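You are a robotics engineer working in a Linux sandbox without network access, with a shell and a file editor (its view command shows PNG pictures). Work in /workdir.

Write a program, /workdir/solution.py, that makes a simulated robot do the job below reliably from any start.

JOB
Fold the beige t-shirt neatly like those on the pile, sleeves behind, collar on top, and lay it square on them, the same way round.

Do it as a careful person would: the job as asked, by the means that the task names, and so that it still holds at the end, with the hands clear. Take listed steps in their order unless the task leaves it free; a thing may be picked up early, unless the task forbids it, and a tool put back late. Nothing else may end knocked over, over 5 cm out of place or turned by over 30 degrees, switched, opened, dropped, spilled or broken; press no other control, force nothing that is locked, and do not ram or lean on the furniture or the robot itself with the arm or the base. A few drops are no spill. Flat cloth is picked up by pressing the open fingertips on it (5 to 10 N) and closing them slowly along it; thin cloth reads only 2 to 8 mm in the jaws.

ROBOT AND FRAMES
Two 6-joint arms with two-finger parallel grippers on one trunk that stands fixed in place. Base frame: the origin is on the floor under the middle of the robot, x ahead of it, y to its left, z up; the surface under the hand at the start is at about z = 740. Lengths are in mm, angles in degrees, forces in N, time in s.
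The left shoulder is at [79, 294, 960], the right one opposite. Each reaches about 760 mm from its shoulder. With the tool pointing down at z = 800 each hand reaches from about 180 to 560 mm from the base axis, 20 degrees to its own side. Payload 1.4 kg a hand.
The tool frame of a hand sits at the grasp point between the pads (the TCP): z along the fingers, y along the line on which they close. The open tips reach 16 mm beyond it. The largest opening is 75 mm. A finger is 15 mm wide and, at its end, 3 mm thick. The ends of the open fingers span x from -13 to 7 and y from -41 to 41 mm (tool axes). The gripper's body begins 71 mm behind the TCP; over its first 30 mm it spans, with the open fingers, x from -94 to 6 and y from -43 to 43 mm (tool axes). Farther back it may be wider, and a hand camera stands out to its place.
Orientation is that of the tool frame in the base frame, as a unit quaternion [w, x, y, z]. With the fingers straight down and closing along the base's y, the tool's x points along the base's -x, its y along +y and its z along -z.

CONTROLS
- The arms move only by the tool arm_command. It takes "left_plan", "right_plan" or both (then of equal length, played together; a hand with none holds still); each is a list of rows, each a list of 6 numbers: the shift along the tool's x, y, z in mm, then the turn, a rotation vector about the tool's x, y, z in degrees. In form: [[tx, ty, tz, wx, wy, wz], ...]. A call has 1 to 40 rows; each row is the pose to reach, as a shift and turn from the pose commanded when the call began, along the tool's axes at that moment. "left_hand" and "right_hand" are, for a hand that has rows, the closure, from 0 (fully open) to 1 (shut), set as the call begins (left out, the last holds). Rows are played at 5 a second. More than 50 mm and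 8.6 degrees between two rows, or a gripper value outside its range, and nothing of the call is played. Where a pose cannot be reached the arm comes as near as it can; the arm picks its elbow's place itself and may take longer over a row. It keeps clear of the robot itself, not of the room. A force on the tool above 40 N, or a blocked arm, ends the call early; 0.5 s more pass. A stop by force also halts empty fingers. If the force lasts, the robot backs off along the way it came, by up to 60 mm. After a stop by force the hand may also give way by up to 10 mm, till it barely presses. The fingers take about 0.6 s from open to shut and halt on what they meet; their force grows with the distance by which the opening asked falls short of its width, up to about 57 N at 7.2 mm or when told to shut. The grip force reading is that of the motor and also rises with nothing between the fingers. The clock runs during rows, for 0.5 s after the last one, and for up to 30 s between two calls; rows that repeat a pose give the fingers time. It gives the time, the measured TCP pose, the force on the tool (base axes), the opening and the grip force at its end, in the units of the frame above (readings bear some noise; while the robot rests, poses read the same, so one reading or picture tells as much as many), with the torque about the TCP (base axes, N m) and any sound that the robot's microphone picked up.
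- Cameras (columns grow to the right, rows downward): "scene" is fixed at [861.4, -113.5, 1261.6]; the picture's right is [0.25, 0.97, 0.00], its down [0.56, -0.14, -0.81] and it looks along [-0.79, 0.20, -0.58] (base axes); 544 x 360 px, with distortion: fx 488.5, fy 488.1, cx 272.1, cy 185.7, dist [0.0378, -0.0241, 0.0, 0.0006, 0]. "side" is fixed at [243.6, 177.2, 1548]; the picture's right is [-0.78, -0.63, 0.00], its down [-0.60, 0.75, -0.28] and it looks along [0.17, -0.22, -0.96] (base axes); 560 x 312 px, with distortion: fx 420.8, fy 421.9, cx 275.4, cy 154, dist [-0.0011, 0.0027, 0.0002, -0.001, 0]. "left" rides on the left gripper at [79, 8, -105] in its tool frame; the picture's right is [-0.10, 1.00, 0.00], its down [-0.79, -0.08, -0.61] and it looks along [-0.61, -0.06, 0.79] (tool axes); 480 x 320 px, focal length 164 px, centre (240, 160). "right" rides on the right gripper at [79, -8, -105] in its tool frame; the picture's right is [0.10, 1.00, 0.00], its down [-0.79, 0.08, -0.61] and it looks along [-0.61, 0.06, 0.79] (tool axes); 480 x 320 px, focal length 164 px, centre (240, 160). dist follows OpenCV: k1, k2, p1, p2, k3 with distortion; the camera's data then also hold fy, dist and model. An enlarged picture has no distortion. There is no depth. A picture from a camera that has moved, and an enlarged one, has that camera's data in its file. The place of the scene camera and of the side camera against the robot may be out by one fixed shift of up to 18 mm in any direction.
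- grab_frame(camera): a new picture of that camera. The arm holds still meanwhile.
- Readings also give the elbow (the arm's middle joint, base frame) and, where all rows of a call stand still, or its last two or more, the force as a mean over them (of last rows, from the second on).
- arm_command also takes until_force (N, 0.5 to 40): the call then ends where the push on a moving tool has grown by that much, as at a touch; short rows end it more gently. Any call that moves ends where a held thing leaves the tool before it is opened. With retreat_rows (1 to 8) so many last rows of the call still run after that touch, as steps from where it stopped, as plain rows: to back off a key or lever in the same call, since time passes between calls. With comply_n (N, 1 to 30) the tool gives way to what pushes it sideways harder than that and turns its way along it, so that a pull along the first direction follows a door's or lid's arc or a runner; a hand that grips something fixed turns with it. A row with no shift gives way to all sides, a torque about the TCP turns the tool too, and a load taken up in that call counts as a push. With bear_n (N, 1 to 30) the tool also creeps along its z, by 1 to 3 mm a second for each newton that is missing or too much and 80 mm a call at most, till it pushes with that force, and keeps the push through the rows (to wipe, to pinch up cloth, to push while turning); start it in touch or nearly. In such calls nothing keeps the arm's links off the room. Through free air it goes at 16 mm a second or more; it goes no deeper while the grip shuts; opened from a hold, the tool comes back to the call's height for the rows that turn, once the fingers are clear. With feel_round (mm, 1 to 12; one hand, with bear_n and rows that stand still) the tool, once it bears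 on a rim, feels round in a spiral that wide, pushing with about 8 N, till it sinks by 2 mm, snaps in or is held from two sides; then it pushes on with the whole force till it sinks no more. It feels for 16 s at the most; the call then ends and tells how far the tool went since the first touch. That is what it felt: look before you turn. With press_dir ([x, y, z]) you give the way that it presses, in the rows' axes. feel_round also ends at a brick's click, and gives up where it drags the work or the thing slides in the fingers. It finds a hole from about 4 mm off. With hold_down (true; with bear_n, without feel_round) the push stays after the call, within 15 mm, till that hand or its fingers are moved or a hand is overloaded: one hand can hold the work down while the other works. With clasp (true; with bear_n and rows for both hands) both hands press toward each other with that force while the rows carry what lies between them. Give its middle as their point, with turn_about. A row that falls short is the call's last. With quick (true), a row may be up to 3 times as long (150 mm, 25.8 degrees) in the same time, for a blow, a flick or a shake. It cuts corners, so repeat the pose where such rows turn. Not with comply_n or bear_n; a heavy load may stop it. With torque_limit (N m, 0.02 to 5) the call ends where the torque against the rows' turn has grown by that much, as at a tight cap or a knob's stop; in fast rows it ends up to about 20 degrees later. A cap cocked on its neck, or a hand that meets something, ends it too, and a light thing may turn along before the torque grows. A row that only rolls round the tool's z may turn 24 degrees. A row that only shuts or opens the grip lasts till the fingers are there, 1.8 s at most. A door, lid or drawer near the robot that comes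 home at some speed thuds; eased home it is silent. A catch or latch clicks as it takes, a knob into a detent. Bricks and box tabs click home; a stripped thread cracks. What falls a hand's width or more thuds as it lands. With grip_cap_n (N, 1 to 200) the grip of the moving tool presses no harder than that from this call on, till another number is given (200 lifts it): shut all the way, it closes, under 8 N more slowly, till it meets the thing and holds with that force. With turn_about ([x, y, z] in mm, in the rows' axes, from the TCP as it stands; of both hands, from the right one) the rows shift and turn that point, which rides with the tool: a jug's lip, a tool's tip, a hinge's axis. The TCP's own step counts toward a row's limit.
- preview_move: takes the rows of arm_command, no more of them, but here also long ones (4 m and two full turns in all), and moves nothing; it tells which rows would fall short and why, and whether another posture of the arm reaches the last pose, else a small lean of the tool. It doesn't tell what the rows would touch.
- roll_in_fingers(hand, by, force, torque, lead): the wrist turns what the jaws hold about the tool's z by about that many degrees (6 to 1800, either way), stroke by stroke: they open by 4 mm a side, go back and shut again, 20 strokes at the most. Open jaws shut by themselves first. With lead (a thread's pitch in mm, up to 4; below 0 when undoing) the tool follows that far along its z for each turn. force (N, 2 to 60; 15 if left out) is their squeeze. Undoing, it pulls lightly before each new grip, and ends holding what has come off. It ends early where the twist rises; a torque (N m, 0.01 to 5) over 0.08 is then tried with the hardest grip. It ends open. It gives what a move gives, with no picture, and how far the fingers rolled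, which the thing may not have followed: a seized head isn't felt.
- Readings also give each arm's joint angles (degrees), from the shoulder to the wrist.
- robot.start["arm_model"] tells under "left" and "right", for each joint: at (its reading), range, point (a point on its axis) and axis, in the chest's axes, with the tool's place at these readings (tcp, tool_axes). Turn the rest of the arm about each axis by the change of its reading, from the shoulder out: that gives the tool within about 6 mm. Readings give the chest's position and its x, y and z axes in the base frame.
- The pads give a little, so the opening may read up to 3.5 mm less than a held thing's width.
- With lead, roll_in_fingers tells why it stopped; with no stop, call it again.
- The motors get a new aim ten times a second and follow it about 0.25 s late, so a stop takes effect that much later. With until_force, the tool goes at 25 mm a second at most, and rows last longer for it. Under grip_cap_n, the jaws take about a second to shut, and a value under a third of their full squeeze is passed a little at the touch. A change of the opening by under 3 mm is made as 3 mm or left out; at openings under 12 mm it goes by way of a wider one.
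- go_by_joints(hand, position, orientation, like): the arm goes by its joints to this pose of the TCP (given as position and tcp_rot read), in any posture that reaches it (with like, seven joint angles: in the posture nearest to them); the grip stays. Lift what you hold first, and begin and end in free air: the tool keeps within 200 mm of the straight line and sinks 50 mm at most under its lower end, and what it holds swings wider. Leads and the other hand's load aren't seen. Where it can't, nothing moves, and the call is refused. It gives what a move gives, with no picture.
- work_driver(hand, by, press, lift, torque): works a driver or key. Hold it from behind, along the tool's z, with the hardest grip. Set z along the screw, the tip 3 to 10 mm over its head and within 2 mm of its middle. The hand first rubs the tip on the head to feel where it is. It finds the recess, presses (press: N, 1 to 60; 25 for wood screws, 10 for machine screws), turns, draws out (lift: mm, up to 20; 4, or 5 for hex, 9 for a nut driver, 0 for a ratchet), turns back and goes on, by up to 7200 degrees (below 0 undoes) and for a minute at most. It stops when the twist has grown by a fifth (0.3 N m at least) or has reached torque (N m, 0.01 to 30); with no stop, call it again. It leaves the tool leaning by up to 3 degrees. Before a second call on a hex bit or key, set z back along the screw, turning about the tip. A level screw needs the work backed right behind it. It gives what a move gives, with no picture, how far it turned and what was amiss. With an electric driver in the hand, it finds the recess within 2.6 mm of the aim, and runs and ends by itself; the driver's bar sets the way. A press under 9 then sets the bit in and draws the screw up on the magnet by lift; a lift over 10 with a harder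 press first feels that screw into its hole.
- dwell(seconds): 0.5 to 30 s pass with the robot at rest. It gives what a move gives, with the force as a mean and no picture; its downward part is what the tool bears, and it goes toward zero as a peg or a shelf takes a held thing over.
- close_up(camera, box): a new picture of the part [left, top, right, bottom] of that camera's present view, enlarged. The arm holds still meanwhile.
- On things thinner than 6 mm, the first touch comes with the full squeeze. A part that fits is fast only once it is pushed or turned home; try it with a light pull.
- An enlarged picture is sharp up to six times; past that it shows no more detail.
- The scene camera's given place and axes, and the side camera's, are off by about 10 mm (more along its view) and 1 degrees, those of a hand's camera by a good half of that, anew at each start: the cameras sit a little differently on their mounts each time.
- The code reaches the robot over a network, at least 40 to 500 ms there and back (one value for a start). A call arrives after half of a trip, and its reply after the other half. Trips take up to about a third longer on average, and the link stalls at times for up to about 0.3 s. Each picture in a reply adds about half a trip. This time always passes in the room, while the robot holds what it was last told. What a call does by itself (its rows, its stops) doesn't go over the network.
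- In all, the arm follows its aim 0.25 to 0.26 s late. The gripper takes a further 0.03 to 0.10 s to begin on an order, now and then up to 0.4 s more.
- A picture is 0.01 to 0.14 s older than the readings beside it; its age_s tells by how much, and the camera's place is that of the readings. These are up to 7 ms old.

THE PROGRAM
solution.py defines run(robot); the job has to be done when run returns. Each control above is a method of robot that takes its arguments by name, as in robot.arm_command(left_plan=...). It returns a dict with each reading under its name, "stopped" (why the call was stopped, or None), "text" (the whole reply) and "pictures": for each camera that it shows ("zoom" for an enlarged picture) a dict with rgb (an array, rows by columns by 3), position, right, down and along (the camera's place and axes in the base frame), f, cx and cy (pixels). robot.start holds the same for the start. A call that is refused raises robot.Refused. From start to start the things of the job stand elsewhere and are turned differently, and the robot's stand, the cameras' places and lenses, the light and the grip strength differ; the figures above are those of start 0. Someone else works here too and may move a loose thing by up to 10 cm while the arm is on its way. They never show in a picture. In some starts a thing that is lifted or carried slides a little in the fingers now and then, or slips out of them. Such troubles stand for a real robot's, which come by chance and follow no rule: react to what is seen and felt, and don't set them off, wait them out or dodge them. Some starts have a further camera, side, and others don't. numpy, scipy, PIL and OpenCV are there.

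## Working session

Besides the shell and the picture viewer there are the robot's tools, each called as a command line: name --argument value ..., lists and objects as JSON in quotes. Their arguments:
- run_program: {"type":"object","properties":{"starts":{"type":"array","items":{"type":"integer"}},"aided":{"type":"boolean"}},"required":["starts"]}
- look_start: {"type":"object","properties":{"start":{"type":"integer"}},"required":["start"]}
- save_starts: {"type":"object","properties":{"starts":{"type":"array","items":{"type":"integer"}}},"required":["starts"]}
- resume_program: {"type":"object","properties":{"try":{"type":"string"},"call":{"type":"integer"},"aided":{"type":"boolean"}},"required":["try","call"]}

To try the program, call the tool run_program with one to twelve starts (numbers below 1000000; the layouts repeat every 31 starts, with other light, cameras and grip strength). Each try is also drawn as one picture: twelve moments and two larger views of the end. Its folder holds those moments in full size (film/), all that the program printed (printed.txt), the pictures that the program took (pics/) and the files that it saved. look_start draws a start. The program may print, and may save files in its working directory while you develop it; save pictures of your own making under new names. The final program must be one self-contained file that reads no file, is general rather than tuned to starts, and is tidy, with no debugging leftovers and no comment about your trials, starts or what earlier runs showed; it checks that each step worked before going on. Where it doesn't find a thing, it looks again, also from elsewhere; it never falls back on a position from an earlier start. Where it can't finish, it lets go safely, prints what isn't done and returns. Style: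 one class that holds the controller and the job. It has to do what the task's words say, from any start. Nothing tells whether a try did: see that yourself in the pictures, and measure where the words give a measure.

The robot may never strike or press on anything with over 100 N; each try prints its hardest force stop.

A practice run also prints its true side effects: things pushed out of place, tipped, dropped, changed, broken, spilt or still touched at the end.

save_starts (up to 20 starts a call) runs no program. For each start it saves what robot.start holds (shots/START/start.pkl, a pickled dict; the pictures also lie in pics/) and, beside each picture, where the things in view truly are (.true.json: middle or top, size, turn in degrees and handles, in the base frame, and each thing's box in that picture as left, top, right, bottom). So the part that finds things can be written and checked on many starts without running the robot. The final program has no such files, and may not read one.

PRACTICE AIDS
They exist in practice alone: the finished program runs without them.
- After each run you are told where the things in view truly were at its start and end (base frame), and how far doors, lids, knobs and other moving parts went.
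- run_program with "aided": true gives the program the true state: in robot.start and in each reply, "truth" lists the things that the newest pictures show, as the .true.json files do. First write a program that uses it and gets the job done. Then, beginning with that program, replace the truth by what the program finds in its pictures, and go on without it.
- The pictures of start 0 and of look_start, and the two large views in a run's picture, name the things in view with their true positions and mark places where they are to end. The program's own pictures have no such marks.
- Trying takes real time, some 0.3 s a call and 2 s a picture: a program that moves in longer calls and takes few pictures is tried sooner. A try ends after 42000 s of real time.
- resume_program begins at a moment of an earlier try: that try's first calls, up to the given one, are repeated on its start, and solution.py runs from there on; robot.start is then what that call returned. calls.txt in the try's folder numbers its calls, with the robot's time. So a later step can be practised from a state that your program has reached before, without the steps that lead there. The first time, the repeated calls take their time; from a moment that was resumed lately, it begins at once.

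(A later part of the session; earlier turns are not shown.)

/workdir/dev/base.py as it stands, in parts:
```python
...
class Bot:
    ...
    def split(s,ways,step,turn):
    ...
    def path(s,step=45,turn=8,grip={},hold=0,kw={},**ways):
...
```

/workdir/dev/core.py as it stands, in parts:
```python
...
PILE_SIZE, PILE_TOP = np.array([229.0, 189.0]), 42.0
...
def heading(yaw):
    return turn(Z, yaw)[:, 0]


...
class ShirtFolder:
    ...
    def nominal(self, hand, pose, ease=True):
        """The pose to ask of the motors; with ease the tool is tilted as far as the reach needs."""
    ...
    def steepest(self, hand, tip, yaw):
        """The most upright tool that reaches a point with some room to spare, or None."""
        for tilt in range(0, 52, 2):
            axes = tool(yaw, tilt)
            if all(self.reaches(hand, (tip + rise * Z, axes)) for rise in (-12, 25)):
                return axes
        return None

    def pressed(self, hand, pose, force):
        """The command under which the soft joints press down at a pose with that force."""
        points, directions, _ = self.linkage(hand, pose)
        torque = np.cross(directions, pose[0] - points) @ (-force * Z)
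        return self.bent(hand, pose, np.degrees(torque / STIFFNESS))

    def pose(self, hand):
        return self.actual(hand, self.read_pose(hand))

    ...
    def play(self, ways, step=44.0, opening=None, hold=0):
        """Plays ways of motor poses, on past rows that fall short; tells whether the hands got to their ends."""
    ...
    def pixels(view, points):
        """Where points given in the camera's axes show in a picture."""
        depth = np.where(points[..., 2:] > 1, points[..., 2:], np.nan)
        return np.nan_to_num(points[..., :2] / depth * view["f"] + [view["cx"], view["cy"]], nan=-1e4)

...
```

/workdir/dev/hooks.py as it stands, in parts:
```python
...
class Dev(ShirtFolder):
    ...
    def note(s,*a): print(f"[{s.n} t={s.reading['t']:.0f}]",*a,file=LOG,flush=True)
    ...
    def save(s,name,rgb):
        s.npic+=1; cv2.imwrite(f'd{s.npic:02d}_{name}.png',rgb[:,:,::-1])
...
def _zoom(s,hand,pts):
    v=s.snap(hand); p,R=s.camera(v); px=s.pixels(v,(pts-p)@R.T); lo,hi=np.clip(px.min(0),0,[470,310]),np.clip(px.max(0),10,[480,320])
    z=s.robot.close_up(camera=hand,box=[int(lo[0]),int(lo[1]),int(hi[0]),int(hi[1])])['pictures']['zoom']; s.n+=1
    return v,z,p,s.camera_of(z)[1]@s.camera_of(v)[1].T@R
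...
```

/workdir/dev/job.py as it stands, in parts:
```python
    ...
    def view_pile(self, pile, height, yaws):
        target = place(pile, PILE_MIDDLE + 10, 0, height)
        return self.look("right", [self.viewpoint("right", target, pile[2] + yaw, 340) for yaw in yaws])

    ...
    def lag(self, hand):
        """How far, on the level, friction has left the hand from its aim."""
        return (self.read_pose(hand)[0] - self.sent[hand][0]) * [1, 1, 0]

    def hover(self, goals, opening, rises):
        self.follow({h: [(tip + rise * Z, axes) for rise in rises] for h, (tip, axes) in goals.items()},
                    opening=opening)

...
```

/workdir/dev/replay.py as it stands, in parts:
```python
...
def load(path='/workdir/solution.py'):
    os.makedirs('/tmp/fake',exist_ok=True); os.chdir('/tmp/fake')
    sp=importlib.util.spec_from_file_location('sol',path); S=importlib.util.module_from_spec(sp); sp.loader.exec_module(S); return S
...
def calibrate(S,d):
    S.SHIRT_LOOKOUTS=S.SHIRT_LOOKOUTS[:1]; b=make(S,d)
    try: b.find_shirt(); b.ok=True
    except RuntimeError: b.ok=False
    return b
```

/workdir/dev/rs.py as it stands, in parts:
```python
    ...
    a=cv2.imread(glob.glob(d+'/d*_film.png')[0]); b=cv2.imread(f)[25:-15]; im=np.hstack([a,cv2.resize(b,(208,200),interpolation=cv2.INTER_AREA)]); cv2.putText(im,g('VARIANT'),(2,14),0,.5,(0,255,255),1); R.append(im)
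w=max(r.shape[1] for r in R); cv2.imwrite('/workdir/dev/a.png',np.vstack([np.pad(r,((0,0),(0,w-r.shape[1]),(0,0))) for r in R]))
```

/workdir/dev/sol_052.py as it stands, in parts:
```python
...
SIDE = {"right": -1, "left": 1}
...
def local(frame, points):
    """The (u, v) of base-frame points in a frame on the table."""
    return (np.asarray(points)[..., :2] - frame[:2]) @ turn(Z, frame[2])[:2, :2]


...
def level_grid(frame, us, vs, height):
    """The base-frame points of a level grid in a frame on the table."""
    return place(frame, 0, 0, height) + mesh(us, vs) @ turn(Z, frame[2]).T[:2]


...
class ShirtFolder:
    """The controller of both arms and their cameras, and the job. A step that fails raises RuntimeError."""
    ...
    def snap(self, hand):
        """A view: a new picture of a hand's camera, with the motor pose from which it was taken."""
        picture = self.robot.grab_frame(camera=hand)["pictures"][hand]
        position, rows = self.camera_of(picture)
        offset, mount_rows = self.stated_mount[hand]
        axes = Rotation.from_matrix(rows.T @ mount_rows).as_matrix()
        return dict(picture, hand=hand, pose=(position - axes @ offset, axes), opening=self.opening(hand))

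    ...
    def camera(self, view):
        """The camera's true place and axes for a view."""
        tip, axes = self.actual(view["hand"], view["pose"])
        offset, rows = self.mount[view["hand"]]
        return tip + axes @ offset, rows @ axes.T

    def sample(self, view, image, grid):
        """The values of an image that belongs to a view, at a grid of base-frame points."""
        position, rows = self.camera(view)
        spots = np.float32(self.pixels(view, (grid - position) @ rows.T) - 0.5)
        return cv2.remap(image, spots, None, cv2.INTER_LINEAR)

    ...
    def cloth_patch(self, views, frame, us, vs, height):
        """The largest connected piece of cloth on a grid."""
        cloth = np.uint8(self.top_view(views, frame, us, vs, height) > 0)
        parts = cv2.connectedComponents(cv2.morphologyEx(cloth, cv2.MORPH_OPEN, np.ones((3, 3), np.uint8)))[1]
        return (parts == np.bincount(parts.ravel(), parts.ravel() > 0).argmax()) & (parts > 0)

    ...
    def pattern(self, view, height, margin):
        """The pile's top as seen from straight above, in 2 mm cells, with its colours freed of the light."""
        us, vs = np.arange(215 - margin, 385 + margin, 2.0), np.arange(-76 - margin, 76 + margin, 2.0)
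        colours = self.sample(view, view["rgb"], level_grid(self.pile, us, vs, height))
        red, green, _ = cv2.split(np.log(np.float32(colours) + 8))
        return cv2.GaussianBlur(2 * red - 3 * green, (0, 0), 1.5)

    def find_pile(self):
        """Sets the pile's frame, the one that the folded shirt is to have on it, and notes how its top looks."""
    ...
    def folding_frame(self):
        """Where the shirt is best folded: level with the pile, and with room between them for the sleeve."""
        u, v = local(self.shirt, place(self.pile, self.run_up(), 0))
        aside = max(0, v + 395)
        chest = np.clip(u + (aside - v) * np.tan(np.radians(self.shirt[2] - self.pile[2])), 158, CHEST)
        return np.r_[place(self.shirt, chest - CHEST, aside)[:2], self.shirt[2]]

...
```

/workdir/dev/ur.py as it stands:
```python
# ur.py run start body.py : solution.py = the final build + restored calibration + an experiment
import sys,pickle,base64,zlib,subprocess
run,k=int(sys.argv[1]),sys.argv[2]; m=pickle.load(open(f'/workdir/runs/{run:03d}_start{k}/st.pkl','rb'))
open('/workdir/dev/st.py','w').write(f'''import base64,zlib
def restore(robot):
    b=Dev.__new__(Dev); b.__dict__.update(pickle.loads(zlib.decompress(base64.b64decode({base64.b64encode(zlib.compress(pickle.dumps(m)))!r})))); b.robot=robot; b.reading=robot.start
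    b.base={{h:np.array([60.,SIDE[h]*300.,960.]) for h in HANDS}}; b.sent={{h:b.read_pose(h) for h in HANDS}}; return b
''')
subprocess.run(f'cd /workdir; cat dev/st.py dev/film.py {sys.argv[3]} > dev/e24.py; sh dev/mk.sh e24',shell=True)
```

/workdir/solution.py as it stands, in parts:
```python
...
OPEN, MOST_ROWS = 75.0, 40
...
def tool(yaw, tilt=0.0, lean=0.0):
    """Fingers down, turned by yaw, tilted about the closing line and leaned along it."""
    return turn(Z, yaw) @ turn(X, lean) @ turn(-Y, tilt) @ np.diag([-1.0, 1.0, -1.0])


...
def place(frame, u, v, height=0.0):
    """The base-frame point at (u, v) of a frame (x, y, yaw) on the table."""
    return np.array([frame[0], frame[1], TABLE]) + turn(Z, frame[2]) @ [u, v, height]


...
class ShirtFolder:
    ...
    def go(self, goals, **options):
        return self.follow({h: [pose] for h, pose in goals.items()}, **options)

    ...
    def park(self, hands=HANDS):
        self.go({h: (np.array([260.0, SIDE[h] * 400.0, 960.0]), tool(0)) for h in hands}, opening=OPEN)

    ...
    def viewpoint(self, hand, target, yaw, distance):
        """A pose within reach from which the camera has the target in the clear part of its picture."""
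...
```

```bash
cd /workdir && sed -i 's/sol_048/sol_052/' dev/t9.py && python3 dev/t9.py 53 159; cat dev/film.py dev/mk.sh dev/hooks.py | cut -c1-220; cat dev/final.py
```

```text
159 shirt [ 233.7 -114.2   16.5] pile [ 203.1 -469.7   -4.2] line [-35.2   0. ] runup 283
 dragged [ 9.5 -2.8] 0.9
 half [ 210.4 -130.1   17.   400.   400.   400.   400.   201.7]
 left [ 210.1 -128.    19.7  400.   400.    70.8   72.7  200.7]
 body [299.8 478.3] rel 22.3 astray 19
 cuff [389.3 253.7]
 edge [306.4 252. ] 3.1
def zoom_fixed(b,cam,pts):
    c=b.robot.start['pictures'].get(cam) or b.robot.grab_frame(camera=cam)['pictures'][cam]; p,R=b.camera_of(c); px=b.pixels(c,(pts-p)@R.T); H,W=c['rgb'].shape[:2]
    m=(px.min(0)+px.max(0))/2; h=max(np.ptp(px[:,0])/W,np.ptp(px[:,1])/H)*np.array([W,H])/2; lo=np.clip(m-h,0,[W,H]-2*h); hi=lo+2*h
    return b.robot.close_up(camera=cam,box=[int(lo[0]),int(lo[1]),int(hi[0]),int(hi[1])])['pictures']['zoom']['rgb']
class Film:
    def __init__(s,b,left=True):
        s.b=b; s.shots=[]; P=b.pile; s.box=np.array([place(P,u,v,h) for u in(200,430) for v in(-110,120) for h in(20,150)]); s.cams={}; s.left=left
    def shot(s):
        b=s.b; out=[]
        for cam in s.cams_used:
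            if cam=='left': im=_zoom(b,'left',s.box)[1]['rgb'][::-1,::-1]
            else:
                if cam not in s.cams: s.cams[cam]=b.robot.grab_frame(camera=cam)['pictures'][cam]
                b.robot.start.setdefault('pictures',{})[cam]=s.cams[cam]; im=zoom_fixed(b,cam,s.box)
            out.append(cv2.resize(im,(300,200),interpolation=cv2.INTER_AREA))
        s.shots.append(np.vstack(out))
    cams_used=('left',)
    def done(s):
        s.b.save('film',np.hstack(s.shots))
def flip(b,edge,F=None,shift=-10,high=25,lean=33,far=-74,end=-63,rise=107,cuts=(4,6,8)):
    height=PILE_TOP+high; spot=place(edge,shift,-4.5,6); taut=place(b.pile,FOLDED_MIDDLE+shift,far,height+1); slack=place(b.pile,FOLDED_MIDDLE+shift,end,height)
    tilt,yaw=b.turning_grip((spot,edge[2]),(taut,b.pile[2]),lean); goal={'right':(spot,tool(edge[2],tilt,-10))}
    b.hover(goal,44,(120,70,45)); b.pinch(goal,44,heading(edge[2]-90),least=2.0); start,way=b.pose('right')[0],[]
    for angle in np.linspace(0,np.pi,11)[1:]:
        share=(1-np.cos(angle))/2
        way.append(b.leaning(start+(taut-start)*share+rise*np.sin(angle)*Z,edge[2]+(yaw-edge[2])*share,tilt,(lean+10)*share**2-10))
    way.append(b.leaning(slack,yaw,tilt,lean)); cuts=[0,*cuts,11] if F else [0,11]
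    for a,c in zip(cuts,cuts[1:]):
        b.carry({'right':way[a:c]})
        if F and a==0 and 'left' in F.cams_used: c0=place(b.pile,315,0); p0=np.array([270,max(c0[1]+340,-10),860]); b.go({'left':(p0,tool(np.degrees(np.arctan2(*(c0-p0)[1::-1])),25))},opening=OPEN)
        if F and c<11: F.shot()
    b.note('put',local(b.pile,b.pose('right')[0]),b.pose('right')[0][2]-TABLE,b.opening('right'),tilt)
    b.release(['right'],heading(b.pile[2]-90),26,40); b.go({'right':(b.aim('right')[0]+50*Z,tool(b.pile[2]))},opening=OPEN)

def pats(b): b.pat("right",[place(b.pile,FOLDED_MIDDLE+u,v,PILE_TOP+14) for u,v in ((0,-50),(-72,-50),(-72,50),(0,50),(66,50),(66,-50))])
def verdict(b):
    try: b.note(b.inspect())
    except RuntimeError as e: b.note(e)
    b.finish()
cd /workdir && cat dev/core.py dev/job.py dev/sig.py dev/cal.py dev/hooks.py dev/$1.py > solution.py && python3 -c "import ast;ast.parse(open('solution.py').read())"

import pickle,time
np.set_printoptions(precision=1,suppress=True,linewidth=220,legacy='1.25')
LOG=open('log.txt','w')
class Dev(ShirtFolder):
    n=0; truth=None; npic=0; peeks=True
    def note(s,*a): print(f"[{s.n} t={s.reading['t']:.0f}]",*a,file=LOG,flush=True)
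    def command(s,**k):
        super().command(**k); s.n+=1; r=s.reading
        ex=[l for l in r['text'].split('\n') if l and not l.startswith(('left_','right_','chest','t:','left joints allow','right joints allow','stops so far'))]
        if ex or r['stopped']: s.note('   ..',r['stopped'],ex)
    def grab(s,cam):
        r=s.robot.grab_frame(camera=cam); s.n+=1
        if 'truth' in r and any(t['name']=='beige t-shirt' for t in r['truth']): s.truth=r['truth']
        P=[t['centre'][:2] for t in r.get('truth',[]) if t['name'].startswith('folded') and t['centre'][2]>765]
        if P and P!=getattr(s,'P',None): s.P=P; s.note('PILEAT',P)
        return r['pictures'][cam]
    def save(s,name,rgb):
        s.npic+=1; cv2.imwrite(f'd{s.npic:02d}_{name}.png',rgb[:,:,::-1])
    def peek(s,tag,hands):
        if s.peeks:
            for h in hands:
                if h in s.robot.start['pictures']: s.save(tag+'_'+h,s.grab(h)['rgb'])
    def tell(s,tag):
        if s.truth is None: return
        T=[t for t in s.truth if t['name']=='beige t-shirt'][0]; f=lambda p:local(s.shirt,np.array(p)).round().astype(int).tolist()
        s.note('TRUTH',tag,'hemR,hemL,cuffL,cuffR',[f(p) for p in T['own_corners']],'neck',f(T['neck']),'top',T['top_z']-TABLE)
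        if tag=='final':
            P=max([t for t in s.truth if t['name'].startswith('folded')] or [None],key=lambda t:t and t['centre'][2])
            if P: s.note('ONPILE',[local(np.r_[P['centre'][:2],P['yaw']+90],np.array(p)).round().astype(int).tolist() for p in T['corners']+[T['neck']]],T['top_z']-782)
    def mosaic(s,views,frame,us,vs,height=5):
        grid=place(frame,0,0,height)+np.dstack(np.meshgrid(us,vs,indexing='ij'))@turn(Z,frame[2]).T[:2]
        im=np.zeros(grid.shape,np.uint8); best=np.zeros(grid.shape[:2])
        for v in views:
            p,R=s.camera(v); sp=np.float32(s.pixels(v,(grid-p)@R.T)-.5)
            ok=cv2.remap(np.float32(s.clear_of_gripper(v)),sp[...,0],sp[...,1],cv2.INTER_LINEAR)>.99; d=np.linalg.norm(grid-p,axis=2); w=ok*((p[2]-TABLE)/d)**4/d**2
            c=cv2.remap(v['rgb'],sp[...,0],sp[...,1],cv2.INTER_CUBIC); im[w>best]=c[w>best]; best=np.maximum(w,best)
        if len(frame)>3:
            m=np.abs(shape_gap(frame,grid.reshape(-1,3)).reshape(im.shape[:2]))<.55; m&=(np.add.outer(np.arange(len(us)),np.arange(len(vs)))%8<3); im[m]=(0,255,0)
        return im
    def picture(s,tag,views):
        s.views[tag]=views; s.tell(tag)
        s.save('top_'+tag,s.mosaic(views,s.shirt,np.arange(480,max(-30,s.shirt[7]-50),-1),np.arange(290 if tag=='half' else 130,-290,-1),6 if s.shirt[7]<0 else 12))
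    views={}; marks={}
    def state(s): return pickle.loads(pickle.dumps({k:getattr(s,k,None) for k in ('sent','error','stated_mount','mount','colours','shirt','pile','pile_pattern','n')}))
    def mark(s,tag):
        s.marks[tag]=s.state(); s.note('MARK',tag); pickle.dump((s.marks,s.views),open('state.pkl','wb'))
    def preset(s):
        c=CAL[which(s.robot)]; s.error={h:np.array(e) for h,e in c['error'].items()}; s.mount={h:tuple(map(np.array,m)) for h,m in c['mount'].items()}
        s.colours=c['colours']; s.shirt=np.array(c['shirt']); s.go({h:s.parked(h) for h in HANDS})
def pick(robot,table,default=None): return table.get(which(robot),default)
def _zoom(s,hand,pts):
    v=s.snap(hand); p,R=s.camera(v); px=s.pixels(v,(pts-p)@R.T); lo,hi=np.clip(px.min(0),0,[470,310]),np.clip(px.max(0),10,[480,320])
    z=s.robot.close_up(camera=hand,box=[int(lo[0]),int(lo[1]),int(hi[0]),int(hi[1])])['pictures']['zoom']; s.n+=1
    return v,z,p,s.camera_of(z)[1]@s.camera_of(v)[1].T@R
def _finish(s):
    pile=s.shirt=s.pile.copy(); s.pile=None
    box=np.array([place(pile,u,v,h) for u in(175,470) for v in(-135,135) for h in(0,75)])
    s.go({'right':s.viewpoint('right',place(pile,315,0,60),pile[2]-90,380)},opening=OPEN)
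    v,z,p,R=_zoom(s,'right',box); s.views['final']=[v]; s.tell('final')
    us,vs=np.arange(475,165,-.8),np.arange(145,-145,-.8)
    grid=place(pile,0,0,66)+np.dstack(np.meshgrid(us,vs,indexing='ij'))@turn(Z,pile[2]).T[:2]
    sp=np.float32(s.pixels(z,(grid-p)@R.T)-.5); im=cv2.remap(z['rgb'],sp[...,0],sp[...,1],cv2.INTER_LINEAR)
    cv2.rectangle(im,(int((145-94.5)/.8),int((475-429.5)/.8)),(int((145+94.5)/.8),int((475-200.5)/.8)),(0,255,0),1); s.save('final',im)
    s.pile=pile; s.park()
Dev.finish=_finish
# builds /workdir/solution.py without the development lines
import re,ast
out=[]
for l in (open('/workdir/dev/core.py').read()+open('/workdir/dev/job.py').read()).split('\n'):
    if l.endswith('#D'): continue
    if ' #F ' in l: l=re.match(' *',l)[0]+l.split(' #F ')[1]
    out.append(l)
s='\n'.join(out).rstrip('\n')+'\n\n\ndef run(robot):\n    ShirtFolder(robot).work()\n'
ast.parse(s); open('/workdir/solution.py','w').write(s)
print(len(s.split('\n')),'lines; too long:',[i+1 for i,l in enumerate(s.split('\n')) if len(l)>120])
names=re.findall(r'def (\w+)',s)+re.findall(r'\b[A-Z][A-Z_]+\b',s)
print('used once:',[n for n in set(names) if len(re.findall(r'\b'+n+r'\b',s))<2])
```

```bash
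cd /workdir && cat > dev/r2.py <<'E'
def sides(b,tag):
    pile=b.pile; box=np.array([place(pile,u,v,h) for u in(190,450) for v in(-115,115) for h in(0,75)]); out=[]
    def shot(hand,pose):
        b.go({hand:pose},opening=OPEN); im=_zoom(b,hand,box)[1]['rgb']; out.append(cv2.resize(im,(450,300),interpolation=cv2.INTER_AREA))
    shot('right',b.viewpoint('right',place(pile,370,0,60),pile[2]+0,260))
    shot('right',b.viewpoint('right',place(pile,370,0,60),pile[2]-90,260))
    c0=place(pile,360,0); p0=place(pile,380,230,90); shot('right',(p0,tool(np.degrees(np.arctan2(*(c0-p0)[1::-1])),45)))
    b.go({'right':(p0+150*Z,tool(-30))}); b.save(tag,np.hstack(out))
def run(robot):
    b=restore(robot); sides(b,'end'); b.park()
E
python3 dev/ur.py 53 159 dev/r2.py; tail -3 solution.py
```

```text
    b.go({'right':(p0+150*Z,tool(-30))}); b.save(tag,np.hstack(out))
def run(robot):
    b=restore(robot); sides(b,'end'); b.park()
```

resume_program --try "053_start159" --call 144

```text
start 159: the program ran to its end; ended at 344 s after 44 calls; force stops 0; side effects: none; picture: runs/055_start159/film.png
truly, at the start (base frame, mm): beige t-shirt middle [459.0, -53.0, 742.0], its own corners (two of the hem, then the upper outer ends) [[279.0, -274.0, 742.0], [191.0, 47.0, 742.0], [503.0, 221.0, 743.0], [636.0, -266.0, 743.0]], the middle of its top edge [654.0, 1.0, 742.0], 100% lying open; side handle middle [409.0, 364.0, 762.0], turned -75.0 degrees; water pan middle [194.0, 352.0, 772.0], turned -75.0 degrees; lid knob middle [307.0, 393.0, 757.0], turned -75.0 degrees; folded beige t-shirt middle [515.0, -498.0, 771.0], turned -94.0 degrees; folded beige t-shirt middle [518.0, -493.0, 750.0], turned -96.0 degrees; handle rest middle [402.0, 388.0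, 750.0], turned -75.0 degrees; side handle middle [396.0, 412.0, 762.0], turned -75.0 degrees
truly, at the end (base frame, mm): beige t-shirt middle [503.0, -500.0, 795.0], its own corners (two of the hem, then the upper outer ends) [[579.0, -495.0, 788.0], [554.0, -541.0, 800.0], [531.0, -473.0, 795.0], [537.0, -551.0, 782.0]], the middle of its top edge [614.0, -501.0, 783.0], 29% lying open; lid knob middle [307.0, 393.0, 757.0], turned -75.0 degrees; side handle middle [396.0, 412.0, 762.0], turned -75.0 degrees; water pan middle [194.0, 352.0, 772.0], turned -75.0 degrees; smoker lid middle [314.0, 540.0, 775.0], turned -75.0 degrees; side handle middle [409.0, 364.0, 762.0], turned -75.0 degrees; fire door middle [112.0, 488.0, 784.0], turned -75.0 degrees; handle rest middle [402.0, 388.0, 750.0], turned -75.0 degrees; parts stand middle [88.0, 572.0, 763.0], turned -75.0 degrees; folded beige t-shirt middle [515.0, -498.0, 771.0], turned -94.0 degrees; folded beige t-shirt middle [518.0, -493.0, 750.0], turned -96.0 degrees; leaflet middle [606.0, 605.0, 873.0], turned -75.0 degrees
```

```bash
cd /workdir && cp dev/sol_052.py solution.py; ls runs/055_start159; cat runs/055_start159/log.txt | cut -c1-200
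```

```text
calls.txt
d01_end.png
film
film.png
log.txt
pics
printed.txt
solution.py
[7 t=301]    .. None ['right hand out of reach, approached as far as the arm can: row 7 (row 7: joint 4 at its end (1 is at the shoulder); short by 9.0 mm and 2.0 degrees)']
[8 t=302]    .. None ['right hand out of reach, approached as far as the arm can: row 1 (row 1: joint 4 at its end (1 is at the shoulder); short by 11.0 mm and 6.0 degrees)']
[9 t=303]    .. None ['right hand out of reach, approached as far as the arm can: row 1 (row 1: joint 4 at its end (1 is at the shoulder); short by 12.0 mm and 6.0 degrees)']
[10 t=304]    .. None ['right hand out of reach, approached as far as the arm can: row 1 (row 1: joint 4 at its end (1 is at the shoulder); short by 11.0 mm and 6.0 degrees)']
[11 t=305]    .. None ['right hand out of reach, approached as far as the arm can: row 1 (row 1: joint 4 at its end (1 is at the shoulder); short by 12.0 mm and 7.0 degrees)']
[12 t=306]    .. None ['right hand out of reach, approached as far as the arm can: row 1 (row 1: joint 4 at its end (1 is at the shoulder); short by 12.0 mm and 7.0 degrees)']
[13 t=307]    .. None ['right hand out of reach, approached as far as the arm can: row 1 (row 1: joint 4 at its end (1 is at the shoulder); short by 9.0 mm and 6.0 degrees)']
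[14 t=308]    .. None ['right hand out of reach, approached as far as the arm can: row 1 (row 1: joint 4 at its end (1 is at the shoulder); short by 10.0 mm and 5.0 degrees)']
[15 t=310]    .. None ['right hand out of reach, approached as far as the arm can: row 1 (row 1: joint 4 at its end (1 is at the shoulder); short by 10.0 mm and 5.0 degrees)']
[16 t=311]    .. None ['right hand out of reach, approached as far as the arm can: row 1 (row 1: joint 4 at its end (1 is at the shoulder); short by 9.0 mm and 5.0 degrees)']
[17 t=312]    .. None ['right hand out of reach, approached as far as the arm can: row 1 (row 1: joint 4 at its end (1 is at the shoulder); short by 10.0 mm and 5.0 degrees)']
[18 t=313]    .. None ['right hand out of reach, approached as far as the arm can: row 1 (row 1: joint 4 at its end (1 is at the shoulder); short by 10.0 mm and 5.0 degrees)']
[19 t=314]    .. None ['right hand out of reach, approached as far as the arm can: row 1 (row 1: joint 4 at its end (1 is at the shoulder); short by 11.0 mm and 4.0 degrees)']
[20 t=315]    .. None ['right hand out of reach, approached as far as the arm can: row 1 (row 1: joint 4 at its end (1 is at the shoulder); short by 9.0 mm and 5.0 degrees)']
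[21 t=316]    .. None ['right hand out of reach, approached as far as the arm can: row 1 (row 1: joint 4 at its end (1 is at the shoulder); short by 10.0 mm and 5.0 degrees)']
[22 t=317]    .. None ['right hand out of reach, approached as far as the arm can: row 1 (row 1: joint 4 at its end (1 is at the shoulder); short by 9.0 mm and 5.0 degrees)']
[23 t=318]    .. None ['right hand out of reach, approached as far as the arm can: row 1 (row 1: joint 4 at its end (1 is at the shoulder); short by 9.0 mm and 5.0 degrees)']
[24 t=320]    .. None ['right hand out of reach, approached as far as the arm can: row 1 (row 1: joint 4 at its end (1 is at the shoulder); short by 9.0 mm and 5.0 degrees)']
[25 t=320]    .. None ['right hand out of reach, approached as far as the arm can: row 1 (row 1: joint 4 at its end (1 is at the shoulder); short by 11.0 mm and 5.0 degrees)']
[26 t=322]    .. None ['right hand out of reach, approached as far as the arm can: row 1 (row 1: joint 4 at its end (1 is at the shoulder); short by 11.0 mm and 4.0 degrees)']
[27 t=323]    .. None ['right hand out of reach, approached as far as the arm can: row 1 (row 1: joint 4 at its end (1 is at the shoulder); short by 10.0 mm and 5.0 degrees)']
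[28 t=324]    .. None ['right hand out of reach, approached as far as the arm can: row 1 (row 1: joint 4 at its end (1 is at the shoulder); short by 10.0 mm and 4.0 degrees)']
[29 t=325]    .. None ['right hand out of reach, approached as far as the arm can: row 1 (row 1: joint 4 at its end (1 is at the shoulder); short by 10.0 mm and 4.0 degrees)']
[30 t=326]    .. None ['right hand out of reach, approached as far as the arm can: row 1 (row 1: joint 4 at its end (1 is at the shoulder); short by 10.0 mm and 4.0 degrees)']
[31 t=327]    .. None ['right hand out of reach, approached as far as the arm can: row 1 (row 1: joint 4 at its end (1 is at the shoulder); short by 8.0 mm and 5.0 degrees)']
[32 t=328]    .. None ['right hand out of reach, approached as far as the arm can: row 1 (row 1: joint 4 at its end (1 is at the shoulder); short by 8.0 mm and 5.0 degrees)']
[33 t=329]    .. None ['right hand out of reach, approached as far as the arm can: row 1 (row 1: joint 4 at its end (1 is at the shoulder); short by 10.0 mm and 4.0 degrees)']
[34 t=330]    .. None ['right hand out of reach, approached as far as the arm can: row 1 (row 1: joint 4 at its end (1 is at the shoulder); short by 10.0 mm and 4.0 degrees)']
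[35 t=332]    .. None ['right hand out of reach, approached as far as the arm can: row 1 (row 1: joint 4 at its end (1 is at the shoulder); short by 10.0 mm and 4.0 degrees)']
[36 t=333]    .. None ['right hand out of reach, approached as far as the arm can: row 1 (row 1: joint 4 at its end (1 is at the shoulder); short by 9.0 mm and 5.0 degrees)']
[37 t=334]    .. None ['right hand out of reach, approached as far as the arm can: row 1 (row 1: joint 4 at its end (1 is at the shoulder); short by 9.0 mm and 5.0 degrees)']
[38 t=335]    .. None ['right hand out of reach, approached as far as the arm can: row 1 (row 1: joint 4 at its end (1 is at the shoulder); short by 11.0 mm and 4.0 degrees)']
[39 t=336]    .. None ['right hand out of reach, approached as far as the arm can: row 1 (row 1: joint 4 at its end (1 is at the shoulder); short by 11.0 mm and 4.0 degrees)']
[40 t=337]    .. None ['right hand out of reach, approached as far as the arm can: row 1 (row 1: joint 4 at its end (1 is at the shoulder); short by 24.0 mm and 8.0 degrees)']
```

View /workdir/runs/055_start159/d01_end.png

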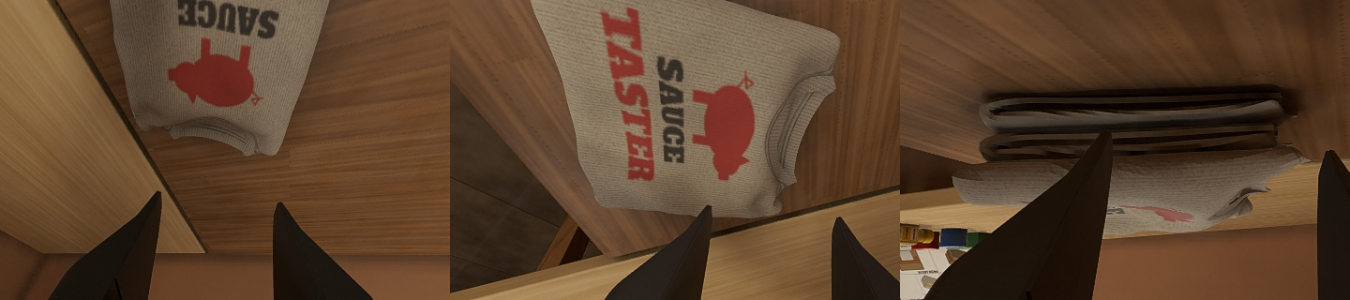

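```bash
cd /workdir && cat dev/replay.py | cut -c1-240; nproc; ls -d runs/0{37,45,48}_* | sed 's/.*_start//' | tr '\n' ' '
```

```text
# offline replay of the looking steps from a run's saved pictures
import sys,os,glob,json,pickle,importlib.util; import numpy as np,cv2
np.set_printoptions(precision=1,suppress=True,linewidth=200)
def load(path='/workdir/solution.py'):
    os.makedirs('/tmp/fake',exist_ok=True); os.chdir('/tmp/fake')
    sp=importlib.util.spec_from_file_location('sol',path); S=importlib.util.module_from_spec(sp); sp.loader.exec_module(S); return S
def pics(d):
    out=[]
    for f in sorted(glob.glob(d+'/pics/*.png')):
        n,cam=os.path.basename(f)[:-4].split('_')[:2]
        if cam in('left','right') and int(n)>0: p=json.load(open(f[:-3]+'json')); p['rgb']=cv2.imread(f)[:,:,::-1].copy(); out.append((cam,p))
    return out
class Rob:
    class Refused(Exception): pass
    def __init__(s,d): s.p=pics(d); s.i=0
    def grab_frame(s,camera):
        cam,p=s.p[s.i]; assert cam==camera,(cam,camera,s.i); s.i+=1; return {'pictures':{cam:p}}
def make(S,d):
    b=S.ShirtFolder.__new__(S.ShirtFolder); b.robot=Rob(d); b.base={h:np.array([60.,S.SIDE[h]*300.,960.]) for h in S.HANDS}
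    b.reading={h+'_grip_width':74.9 for h in S.HANDS}
    if os.path.exists(d+'/state.pkl'): b.stated_mount=pickle.load(open(d+'/state.pkl','rb'))[0]['start']['stated_mount']
    else:
        st=pickle.load(open(f"/workdir/shots/{d.split('start')[-1]}/start.pkl",'rb')); b=S.ShirtFolder(type('R',(),{'start':st})); b.robot=Rob(d)
    b.mount=dict(b.stated_mount); b.colours={}; b.shirt=b.pile=None; b.error={h:np.zeros(len(S.ERROR_SPREAD)) for h in S.HANDS}
    b.go=lambda *a,**k:True; b.note=lambda *a:None; b.grab=lambda h:b.robot.grab_frame(h)['pictures'][h]; b.seen=[]
    snap=b.snap
    def s2(h): v=snap(h); b.seen.append(v); return v
    b.snap=s2; return b
def overlay(S,b,v):
    im=v['rgb'].copy(); px=(b.edge_rays(v)[:,:2]*v['f']+[240,160]).astype(int); im[px[:,1].clip(0,319),px[:,0].clip(0,479)]=(0,255,255)
    o=np.vstack([S.OUTLINE,S.OUTLINE[::-1]*[1,-1]]); o=np.vstack([np.linspace(a,c,12) for a,c in zip(o,o[1:])]); P=np.array([S.place(b.shirt,u,w,2) for u,w in o]); p,R=b.camera(v); q=b.pixels(v,(P-p)@R.T)
    for x,y in q:
        if 0<=x<480 and 0<=y<320: cv2.circle(im,(int(x),int(y)),1,(255,0,255),-1)
    return im
def calibrate(S,d):
    S.SHIRT_LOOKOUTS=S.SHIRT_LOOKOUTS[:1]; b=make(S,d)
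    try: b.find_shirt(); b.ok=True
    except RuntimeError: b.ok=False
    return b
2
112 113 114 115 116 117 118 119 120 121 122 123 124 125 126 127 128 129 130 131 132 133 134 135 136 137 138 139 140 141 142 143 144 145 146 147 
```

save_starts --starts '[148,149,150,151,152,153,154,155,161,175,176,207,156,157,158,160,162,163,164,165]'

```text
shots/148: start.pkl, pics/000_scene.true.json, pics/000_right.true.json, pics/000_left.true.json, pics/000_side.true.json
shots/149: start.pkl, pics/000_scene.true.json, pics/000_right.true.json, pics/000_left.true.json, pics/000_side.true.json
shots/150: start.pkl, pics/000_scene.true.json, pics/000_right.true.json, pics/000_left.true.json, pics/000_side.true.json
shots/151: start.pkl, pics/000_scene.true.json, pics/000_right.true.json, pics/000_left.true.json, pics/000_side.true.json
shots/152: start.pkl, pics/000_scene.true.json, pics/000_right.true.json, pics/000_left.true.json, pics/000_side.true.json
shots/153: start.pkl, pics/000_scene.true.json, pics/000_right.true.json, pics/000_left.true.json, pics/000_side.true.json
shots/154: start.pkl, pics/000_scene.true.json, pics/000_right.true.json, pics/000_left.true.json, pics/000_side.true.json
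shots/155: start.pkl, pics/000_scene.true.json, pics/000_right.true.json, pics/000_left.true.json, pics/000_side.true.json
shots/161: start.pkl, pics/000_scene.true.json, pics/000_right.true.json, pics/000_left.true.json, pics/000_side.true.json
shots/175: start.pkl, pics/000_scene.true.json, pics/000_right.true.json, pics/000_left.true.json, pics/000_side.true.json
shots/176: start.pkl, pics/000_scene.true.json, pics/000_right.true.json, pics/000_left.true.json, pics/000_side.true.json
shots/207: start.pkl, pics/000_scene.true.json, pics/000_right.true.json, pics/000_left.true.json, pics/000_side.true.json
shots/156: start.pkl, pics/000_scene.true.json, pics/000_right.true.json, pics/000_left.true.json, pics/000_side.true.json
shots/157: start.pkl, pics/000_scene.true.json, pics/000_right.true.json, pics/000_left.true.json, pics/000_side.true.json
shots/158: start.pkl, pics/000_scene.true.json, pics/000_right.true.json, pics/000_left.true.json, pics/000_side.true.json
shots/160: start.pkl, pics/000_scene.true.json, pics/000_right.true.json, pics/000_left.true.json, pics/000_side.true.json
shots/162: start.pkl, pics/000_scene.true.json, pics/000_right.true.json, pics/000_left.true.json, pics/000_side.true.json
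shots/163: start.pkl, pics/000_scene.true.json, pics/000_right.true.json, pics/000_left.true.json, pics/000_side.true.json
shots/164: start.pkl, pics/000_scene.true.json, pics/000_right.true.json, pics/000_left.true.json, pics/000_side.true.json
shots/165: start.pkl, pics/000_scene.true.json, pics/000_right.true.json, pics/000_left.true.json, pics/000_side.true.json
```

```bash
cd /workdir && cat > dev/t10.py <<'E'
# t10.py run:start ... : offline replay up to the last look; saves the controller's state and the last views
import sys,pickle; sys.path.insert(0,'/workdir/dev')
from replay import *
S=load('/workdir/dev/sol_052.py')
for a in sys.argv[1:]:
    run,k=a.split(':'); d=f'/workdir/runs/{int(run):03d}_start{k}'
    try:
        b=calibrate(S,d); b.park=lambda *a:None; b.find_pile(); fr=b.folding_frame(); n=len(b.robot.p)
        b.shirt=np.r_[fr,400,400,64,64,198]; b.robot.i=n-8; b.find_pile(); before=b.seen[-1]; b.robot.i=n-1; after=b.snap('right')
        st={a:getattr(b,a) for a in ('error','stated_mount','mount','colours','shirt','pile','pile_pattern')}; st['n']=0
        pickle.dump(st,open(d+'/st.pkl','wb')); pickle.dump((before,after),open(d+'/lastviews.pkl','wb'))
    except Exception as e: print(a,repr(e))
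E
export OMP_NUM_THREADS=1
(time python3 dev/t10.py 29:106 29:109 37:113 37:114 45:130 48:144 48:145 53:159 52:{148,149,150,151,152,153} ) 2>&1 | tail -8 &
python3 dev/t10.py 52:{154,155,161,175,176,207} 53:{156,157,158,160,162,163,164,165}; wait; ls runs/*/lastviews.pkl | wc -l
```

```text
real	2m6.057s
user	2m2.394s
sys	0m1.245s
28
```

```bash
cd /workdir && cat > dev/t11.py <<'E'
import sys,pickle; sys.path.insert(0,'/workdir/dev')
from replay import *
S=load('/workdir/dev/sol_052.py'); tiles=[]
def state(d):
    b=S.ShirtFolder.__new__(S.ShirtFolder); b.base={h:np.array([60.,S.SIDE[h]*300.,960.]) for h in S.HANDS}; b.__dict__.update(pickle.load(open(d+'/st.pkl','rb'))); return b
for f in sorted(glob.glob('/workdir/runs/*/lastviews.pkl')):
    d=os.path.dirname(f); b=state(d); before,after=pickle.load(open(f,'rb')); pile=b.pile
    top,model=b.pattern(after,S.PILE_TOP+28,48),b.pile_pattern
    match=cv2.matchTemplate(top[4:-4,4:-4],model,cv2.TM_CCOEFF_NORMED); u,v=np.unravel_index(match.argmax(),match.shape); du,dv=2*(u-match.shape[0]//2),2*(v-match.shape[1]//2)
    m2=cv2.matchTemplate(top,model[40:80,15:61],cv2.TM_CCOEFF_NORMED); u2,v2=np.unravel_index(m2.argmax(),m2.shape); du2=2*(u2-24-40); dv2=2*(v2-24-15)
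    b.pile=None; us=np.arange(330,480.); out=[]
    for view,h,o in ((before,S.PILE_TOP-3,0),(after,S.PILE_TOP+3,dv)):
        view.pop('labels',None); c=b.cloth_patch([view],pile,us,np.arange(-20,20.)+o,h); out.append(np.median(us[::-1][c[::-1].argmax(0)]))
    cam=S.local(pile,b.camera(after)[0])
    print(d[-12:],'print',du,dv,'pig',du2,dv2,'neck',out,'slack',out[0]+du2-out[1],'cam',cam.round(),round(b.camera(after)[0][2]-740))
    im=b.sample(after,after['rgb'],S.level_grid(pile,np.arange(455,295,-1.),np.arange(110,-110,-1.),S.PILE_TOP+20)); im=np.uint8(np.clip(im*(170/np.percentile(im[...,1],80)),0,255))
    cv2.putText(im,f'{d[-3:]} {out[0]+du2-out[1]:.0f}',(2,12),0,.45,(255,255,0),1); tiles.append(im)
while len(tiles)%6: tiles.append(tiles[0]*0)
cv2.imwrite('/workdir/dev/a.png',np.vstack([np.hstack(tiles[i:i+6]) for i in range(0,len(tiles),6)])[:,:,::-1])
E
python3 dev/t11.py | sed 's/np.float64//g'
```

```text
029_start106 print 20 8 pig 20 6 neck [(409.0), (419.0)] slack 10.0 cam [245. 126.] 385
029_start109 print 12 6 pig 10 6 neck [(409.0), (417.0)] slack 2.0 cam [226.  77.] 383
037_start113 print 0 -4 pig 0 -6 neck [(407.0), (419.5)] slack -12.5 cam [290.  83.] 384
037_start114 print 12 14 pig 12 14 neck [(409.0), (422.0)] slack -1.0 cam [259.  80.] 387
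045_start130 print 10 2 pig 12 0 neck [(406.0), (406.0)] slack 12.0 cam [249.  63.] 388
048_start144 print 6 -10 pig 4 -12 neck [(406.0), (408.5)] slack 1.5 cam [285.  80.] 387
048_start145 print 14 14 pig 12 14 neck [(411.0), (427.0)] slack -4.0 cam [258.  82.] 387
052_start148 print 12 8 pig 12 6 neck [(410.0), (420.0)] slack 2.0 cam [267.  87.] 385
052_start149 print 14 2 pig 14 2 neck [(408.0), (421.0)] slack 1.0 cam [243.  94.] 386
052_start150 print 10 8 pig 10 6 neck [(410.0), (418.0)] slack 2.0 cam [257.  93.] 386
052_start151 print 12 -2 pig 12 -2 neck [(408.5), (417.0)] slack 3.5 cam [235.  84.] 386
052_start152 print 18 0 pig 20 0 neck [(410.0), (428.0)] slack 2.0 cam [245.  94.] 384
052_start153 print 10 2 pig 10 0 neck [(407.0), (415.0)] slack 2.0 cam [253.  99.] 386
052_start154 print 14 0 pig 14 -2 neck [(411.0), (423.0)] slack 2.0 cam [243. 151.] 385
052_start155 print 12 10 pig 14 10 neck [(409.0), (419.0)] slack 4.0 cam [256.  84.] 385
052_start161 print 16 4 pig 14 4 neck [(408.0), (420.0)] slack 2.0 cam [258.  65.] 386
052_start175 print 10 -2 pig 10 -4 neck [(406.0), (413.0)] slack 3.0 cam [291.  82.] 385
052_start176 print 6 10 pig 6 10 neck [(407.0), (414.0)] slack -1.0 cam [253.  82.] 386
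052_start207 print 12 4 pig 12 4 neck [(411.0), (422.0)] slack 1.0 cam [251.  81.] 386
053_start156 print 12 20 pig 12 20 neck [(412.0), (423.0)] slack 1.0 cam [273.  73.] 386
053_start157 print 12 10 pig 12 10 neck [(407.0), (418.0)] slack 1.0 cam [250.  63.] 385
053_start158 print 12 -6 pig 12 -6 neck [(410.0), (420.0)] slack 2.0 cam [276.  79.] 388
053_start159 print 14 8 pig 16 6 neck [(410.0), (417.0)] slack 9.0 cam [242.  98.] 385
053_start160 print 14 8 pig 14 6 neck [(411.0), (425.0)] slack 0.0 cam [249. 126.] 384
053_start162 print 12 14 pig 12 10 neck [(410.0), (423.0)] slack -1.0 cam [241. 119.] 386
053_start163 print 14 12 pig 14 10 neck [(410.0), (423.0)] slack 1.0 cam [255.  92.] 386
053_start164 print 16 8 pig 16 8 neck [(410.0), (425.0)] slack 1.0 cam [300.  81.] 385
053_start165 print 18 -2 pig 18 -2 neck [(408.0), (423.0)] slack 3.0 cam [289.  84.] 386
```

View /workdir/dev/a.png

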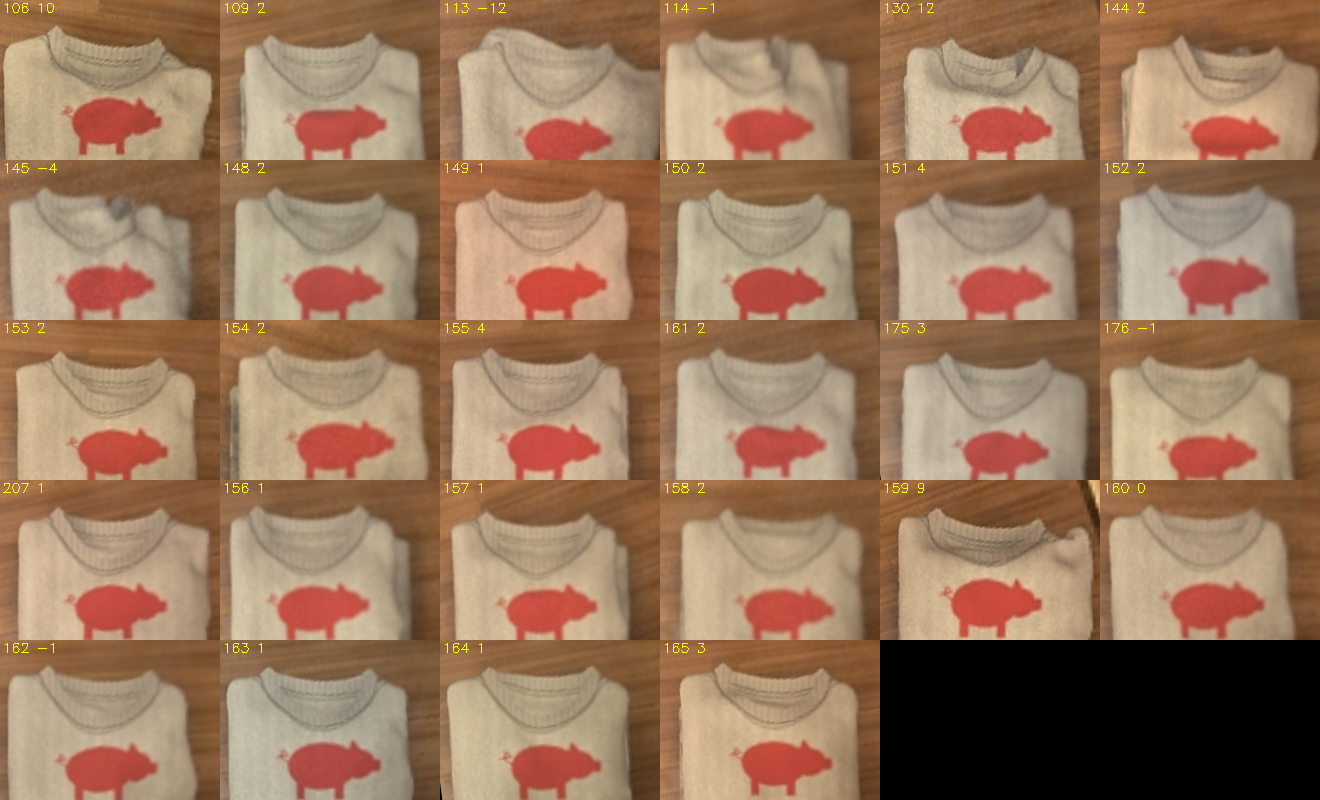

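```bash
cd /workdir && tail -qn1 runs/029_start106/calls.txt runs/045_start130/calls.txt runs/029_start109/calls.txt && cat > dev/r3.py <<'E'
def measure(b,tag):
    pile=b.pile; view=b.view_pile(pile,PILE_TOP+20,(-90,))[0]; top=b.pattern(view,PILE_TOP+28,48)
    m=cv2.matchTemplate(top,b.pile_pattern[40:80,15:61],cv2.TM_CCOEFF_NORMED); u,v=np.unravel_index(m.argmax(),m.shape); du,dv=2*(u-64),2*(v-39)
    b.pile=None; us=np.arange(330,480.); c=b.cloth_patch([view],pile,us,np.arange(-20,20.)+dv,PILE_TOP+3); neck=np.median(us[::-1][c[::-1].argmax(0)]); b.pile=pile
    b.note(tag,'pig',du,dv,'neck',neck,'slack',409+du-neck)
    box=np.array([place(pile,u,v,h) for u in(190,460) for v in(-125,125) for h in(20,75)]); v,z,p,R=_zoom(b,'right',box)
    grid=level_grid(pile,np.arange(465,185,-.8),np.arange(125,-125,-.8),66); sp=np.float32(b.pixels(z,(grid-p)@R.T)-.5); SH.append(cv2.remap(z['rgb'],sp,None,cv2.INTER_LINEAR))
    return neck,dv,409+du-neck
SH=[]
def tug(b,u,v,length,force=6,opening=60):
    tip=place(b.pile,u,v,PILE_TOP+3); onward=heading(b.pile[2]); axes=b.steepest('right',tip+length*onward,b.pile[2])
    b.hover({'right':(tip,axes)},opening,(90,35)); lag=b.lag('right')
    a,c=(b.nominal('right',(tip-lag+d*onward,axes)) for d in (0,length))
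    b.play({'right':[(a[0]+14*Z,a[1]),a,b.pressed('right',a,force)]},step=16); b.note(' down',local(b.pile,b.pose('right')[0]),b.pose('right')[0][2]-782,np.degrees(np.arccos(-axes[2,2])))
    b.play({'right':[b.pressed('right',c,force)]},step=8); b.note(' drawn',local(b.pile,b.pose('right')[0]),b.pose('right')[0][2]-782)
    b.play({'right':[(c[0]+20*Z,c[1]),(c[0]+90*Z,c[1])]},step=20)
def run(robot):
    b=restore(robot); neck,dv,slack=measure(b,'before')
    for k in range(2):
        tug(b,neck-10,dv,slack+8); neck,dv,slack=measure(b,'after')
        if slack<5: break
    b.save('tug',np.hstack(SH)); b.park()
E
python3 dev/ur.py 53 159 dev/r3.py
```

```text
148 287.3 s arm_command
148 242.2 s arm_command
145 279.9 s arm_command
```

resume_program --try "053_start159" --call 144

```text
start 159: the program ran to its end; ended at 328 s after 21 calls; force stops 0; side effects: none; picture: runs/057_start159/film.png
truly, at the start (base frame, mm): beige t-shirt middle [459.0, -53.0, 742.0], its own corners (two of the hem, then the upper outer ends) [[279.0, -274.0, 742.0], [191.0, 47.0, 742.0], [503.0, 221.0, 743.0], [636.0, -266.0, 743.0]], the middle of its top edge [654.0, 1.0, 742.0], 100% lying open; side handle middle [409.0, 364.0, 762.0], turned -75.0 degrees; water pan middle [194.0, 352.0, 772.0], turned -75.0 degrees; lid knob middle [307.0, 393.0, 757.0], turned -75.0 degrees; folded beige t-shirt middle [515.0, -498.0, 771.0], turned -94.0 degrees; folded beige t-shirt middle [518.0, -493.0, 750.0], turned -96.0 degrees; handle rest middle [402.0, 388.0, 750.0], turned -75.0 degrees; side handle middle [396.0, 412.0, 762.0], turned -75.0 degrees
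truly, at the end (base frame, mm): beige t-shirt middle [504.0, -500.0, 795.0], its own corners (two of the hem, then the upper outer ends) [[580.0, -495.0, 789.0], [554.0, -541.0, 800.0], [531.0, -473.0, 795.0], [538.0, -551.0, 782.0]], the middle of its top edge [619.0, -500.0, 783.0], 30% lying open; lid knob middle [307.0, 393.0, 757.0], turned -75.0 degrees; side handle middle [396.0, 412.0, 762.0], turned -75.0 degrees; water pan middle [194.0, 352.0, 772.0], turned -75.0 degrees; smoker lid middle [314.0, 540.0, 775.0], turned -75.0 degrees; side handle middle [409.0, 364.0, 762.0], turned -75.0 degrees; fire door middle [112.0, 488.0, 784.0], turned -75.0 degrees; handle rest middle [402.0, 388.0, 750.0], turned -75.0 degrees; folded beige t-shirt middle [515.0, -498.0, 771.0], turned -94.0 degrees; parts stand middle [88.0, 572.0, 763.0], turned -75.0 degrees; folded beige t-shirt middle [518.0, -493.0, 750.0], turned -96.0 degrees; fire bowl middle [238.0, 753.0, 790.0], turned -75.0 degrees; leaflet middle [606.0, 605.0, 873.0], turned -75.0 degrees
```

```bash
cd /workdir && cut -c1-200 runs/057_start159/log.txt | head -20
```

```text
[2 t=294] before pig 16 6 neck 416.5 slack 8.5
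[6 t=301]  down [399.7   9.3] 1.7037704439779873 27.999999999999996
[7 t=303]  drawn [404.9  10.1] 1.2903780673073015
[10 t=308] after pig 16 6 neck 420.0 slack 5.0
[14 t=316]  down [403.8   6.8] 1.8412619209588001 27.999999999999996
[15 t=317]  drawn [407.3   8. ] 1.4876197464122924
[18 t=323] after pig 16 6 neck 421.0 slack 4.0
```

View /workdir/runs/057_start159/d01_tug.png

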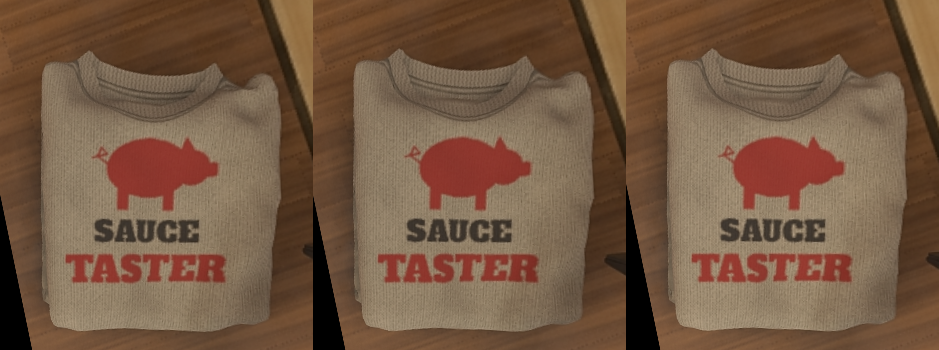

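```bash
cd /workdir && sed -i 's/tug(b,neck-10,dv,slack+8)/tug(b,neck-10,dv,slack+17)/' dev/r3.py && python3 dev/ur.py 53 159 dev/r3.py
```

```text
(no output)
```

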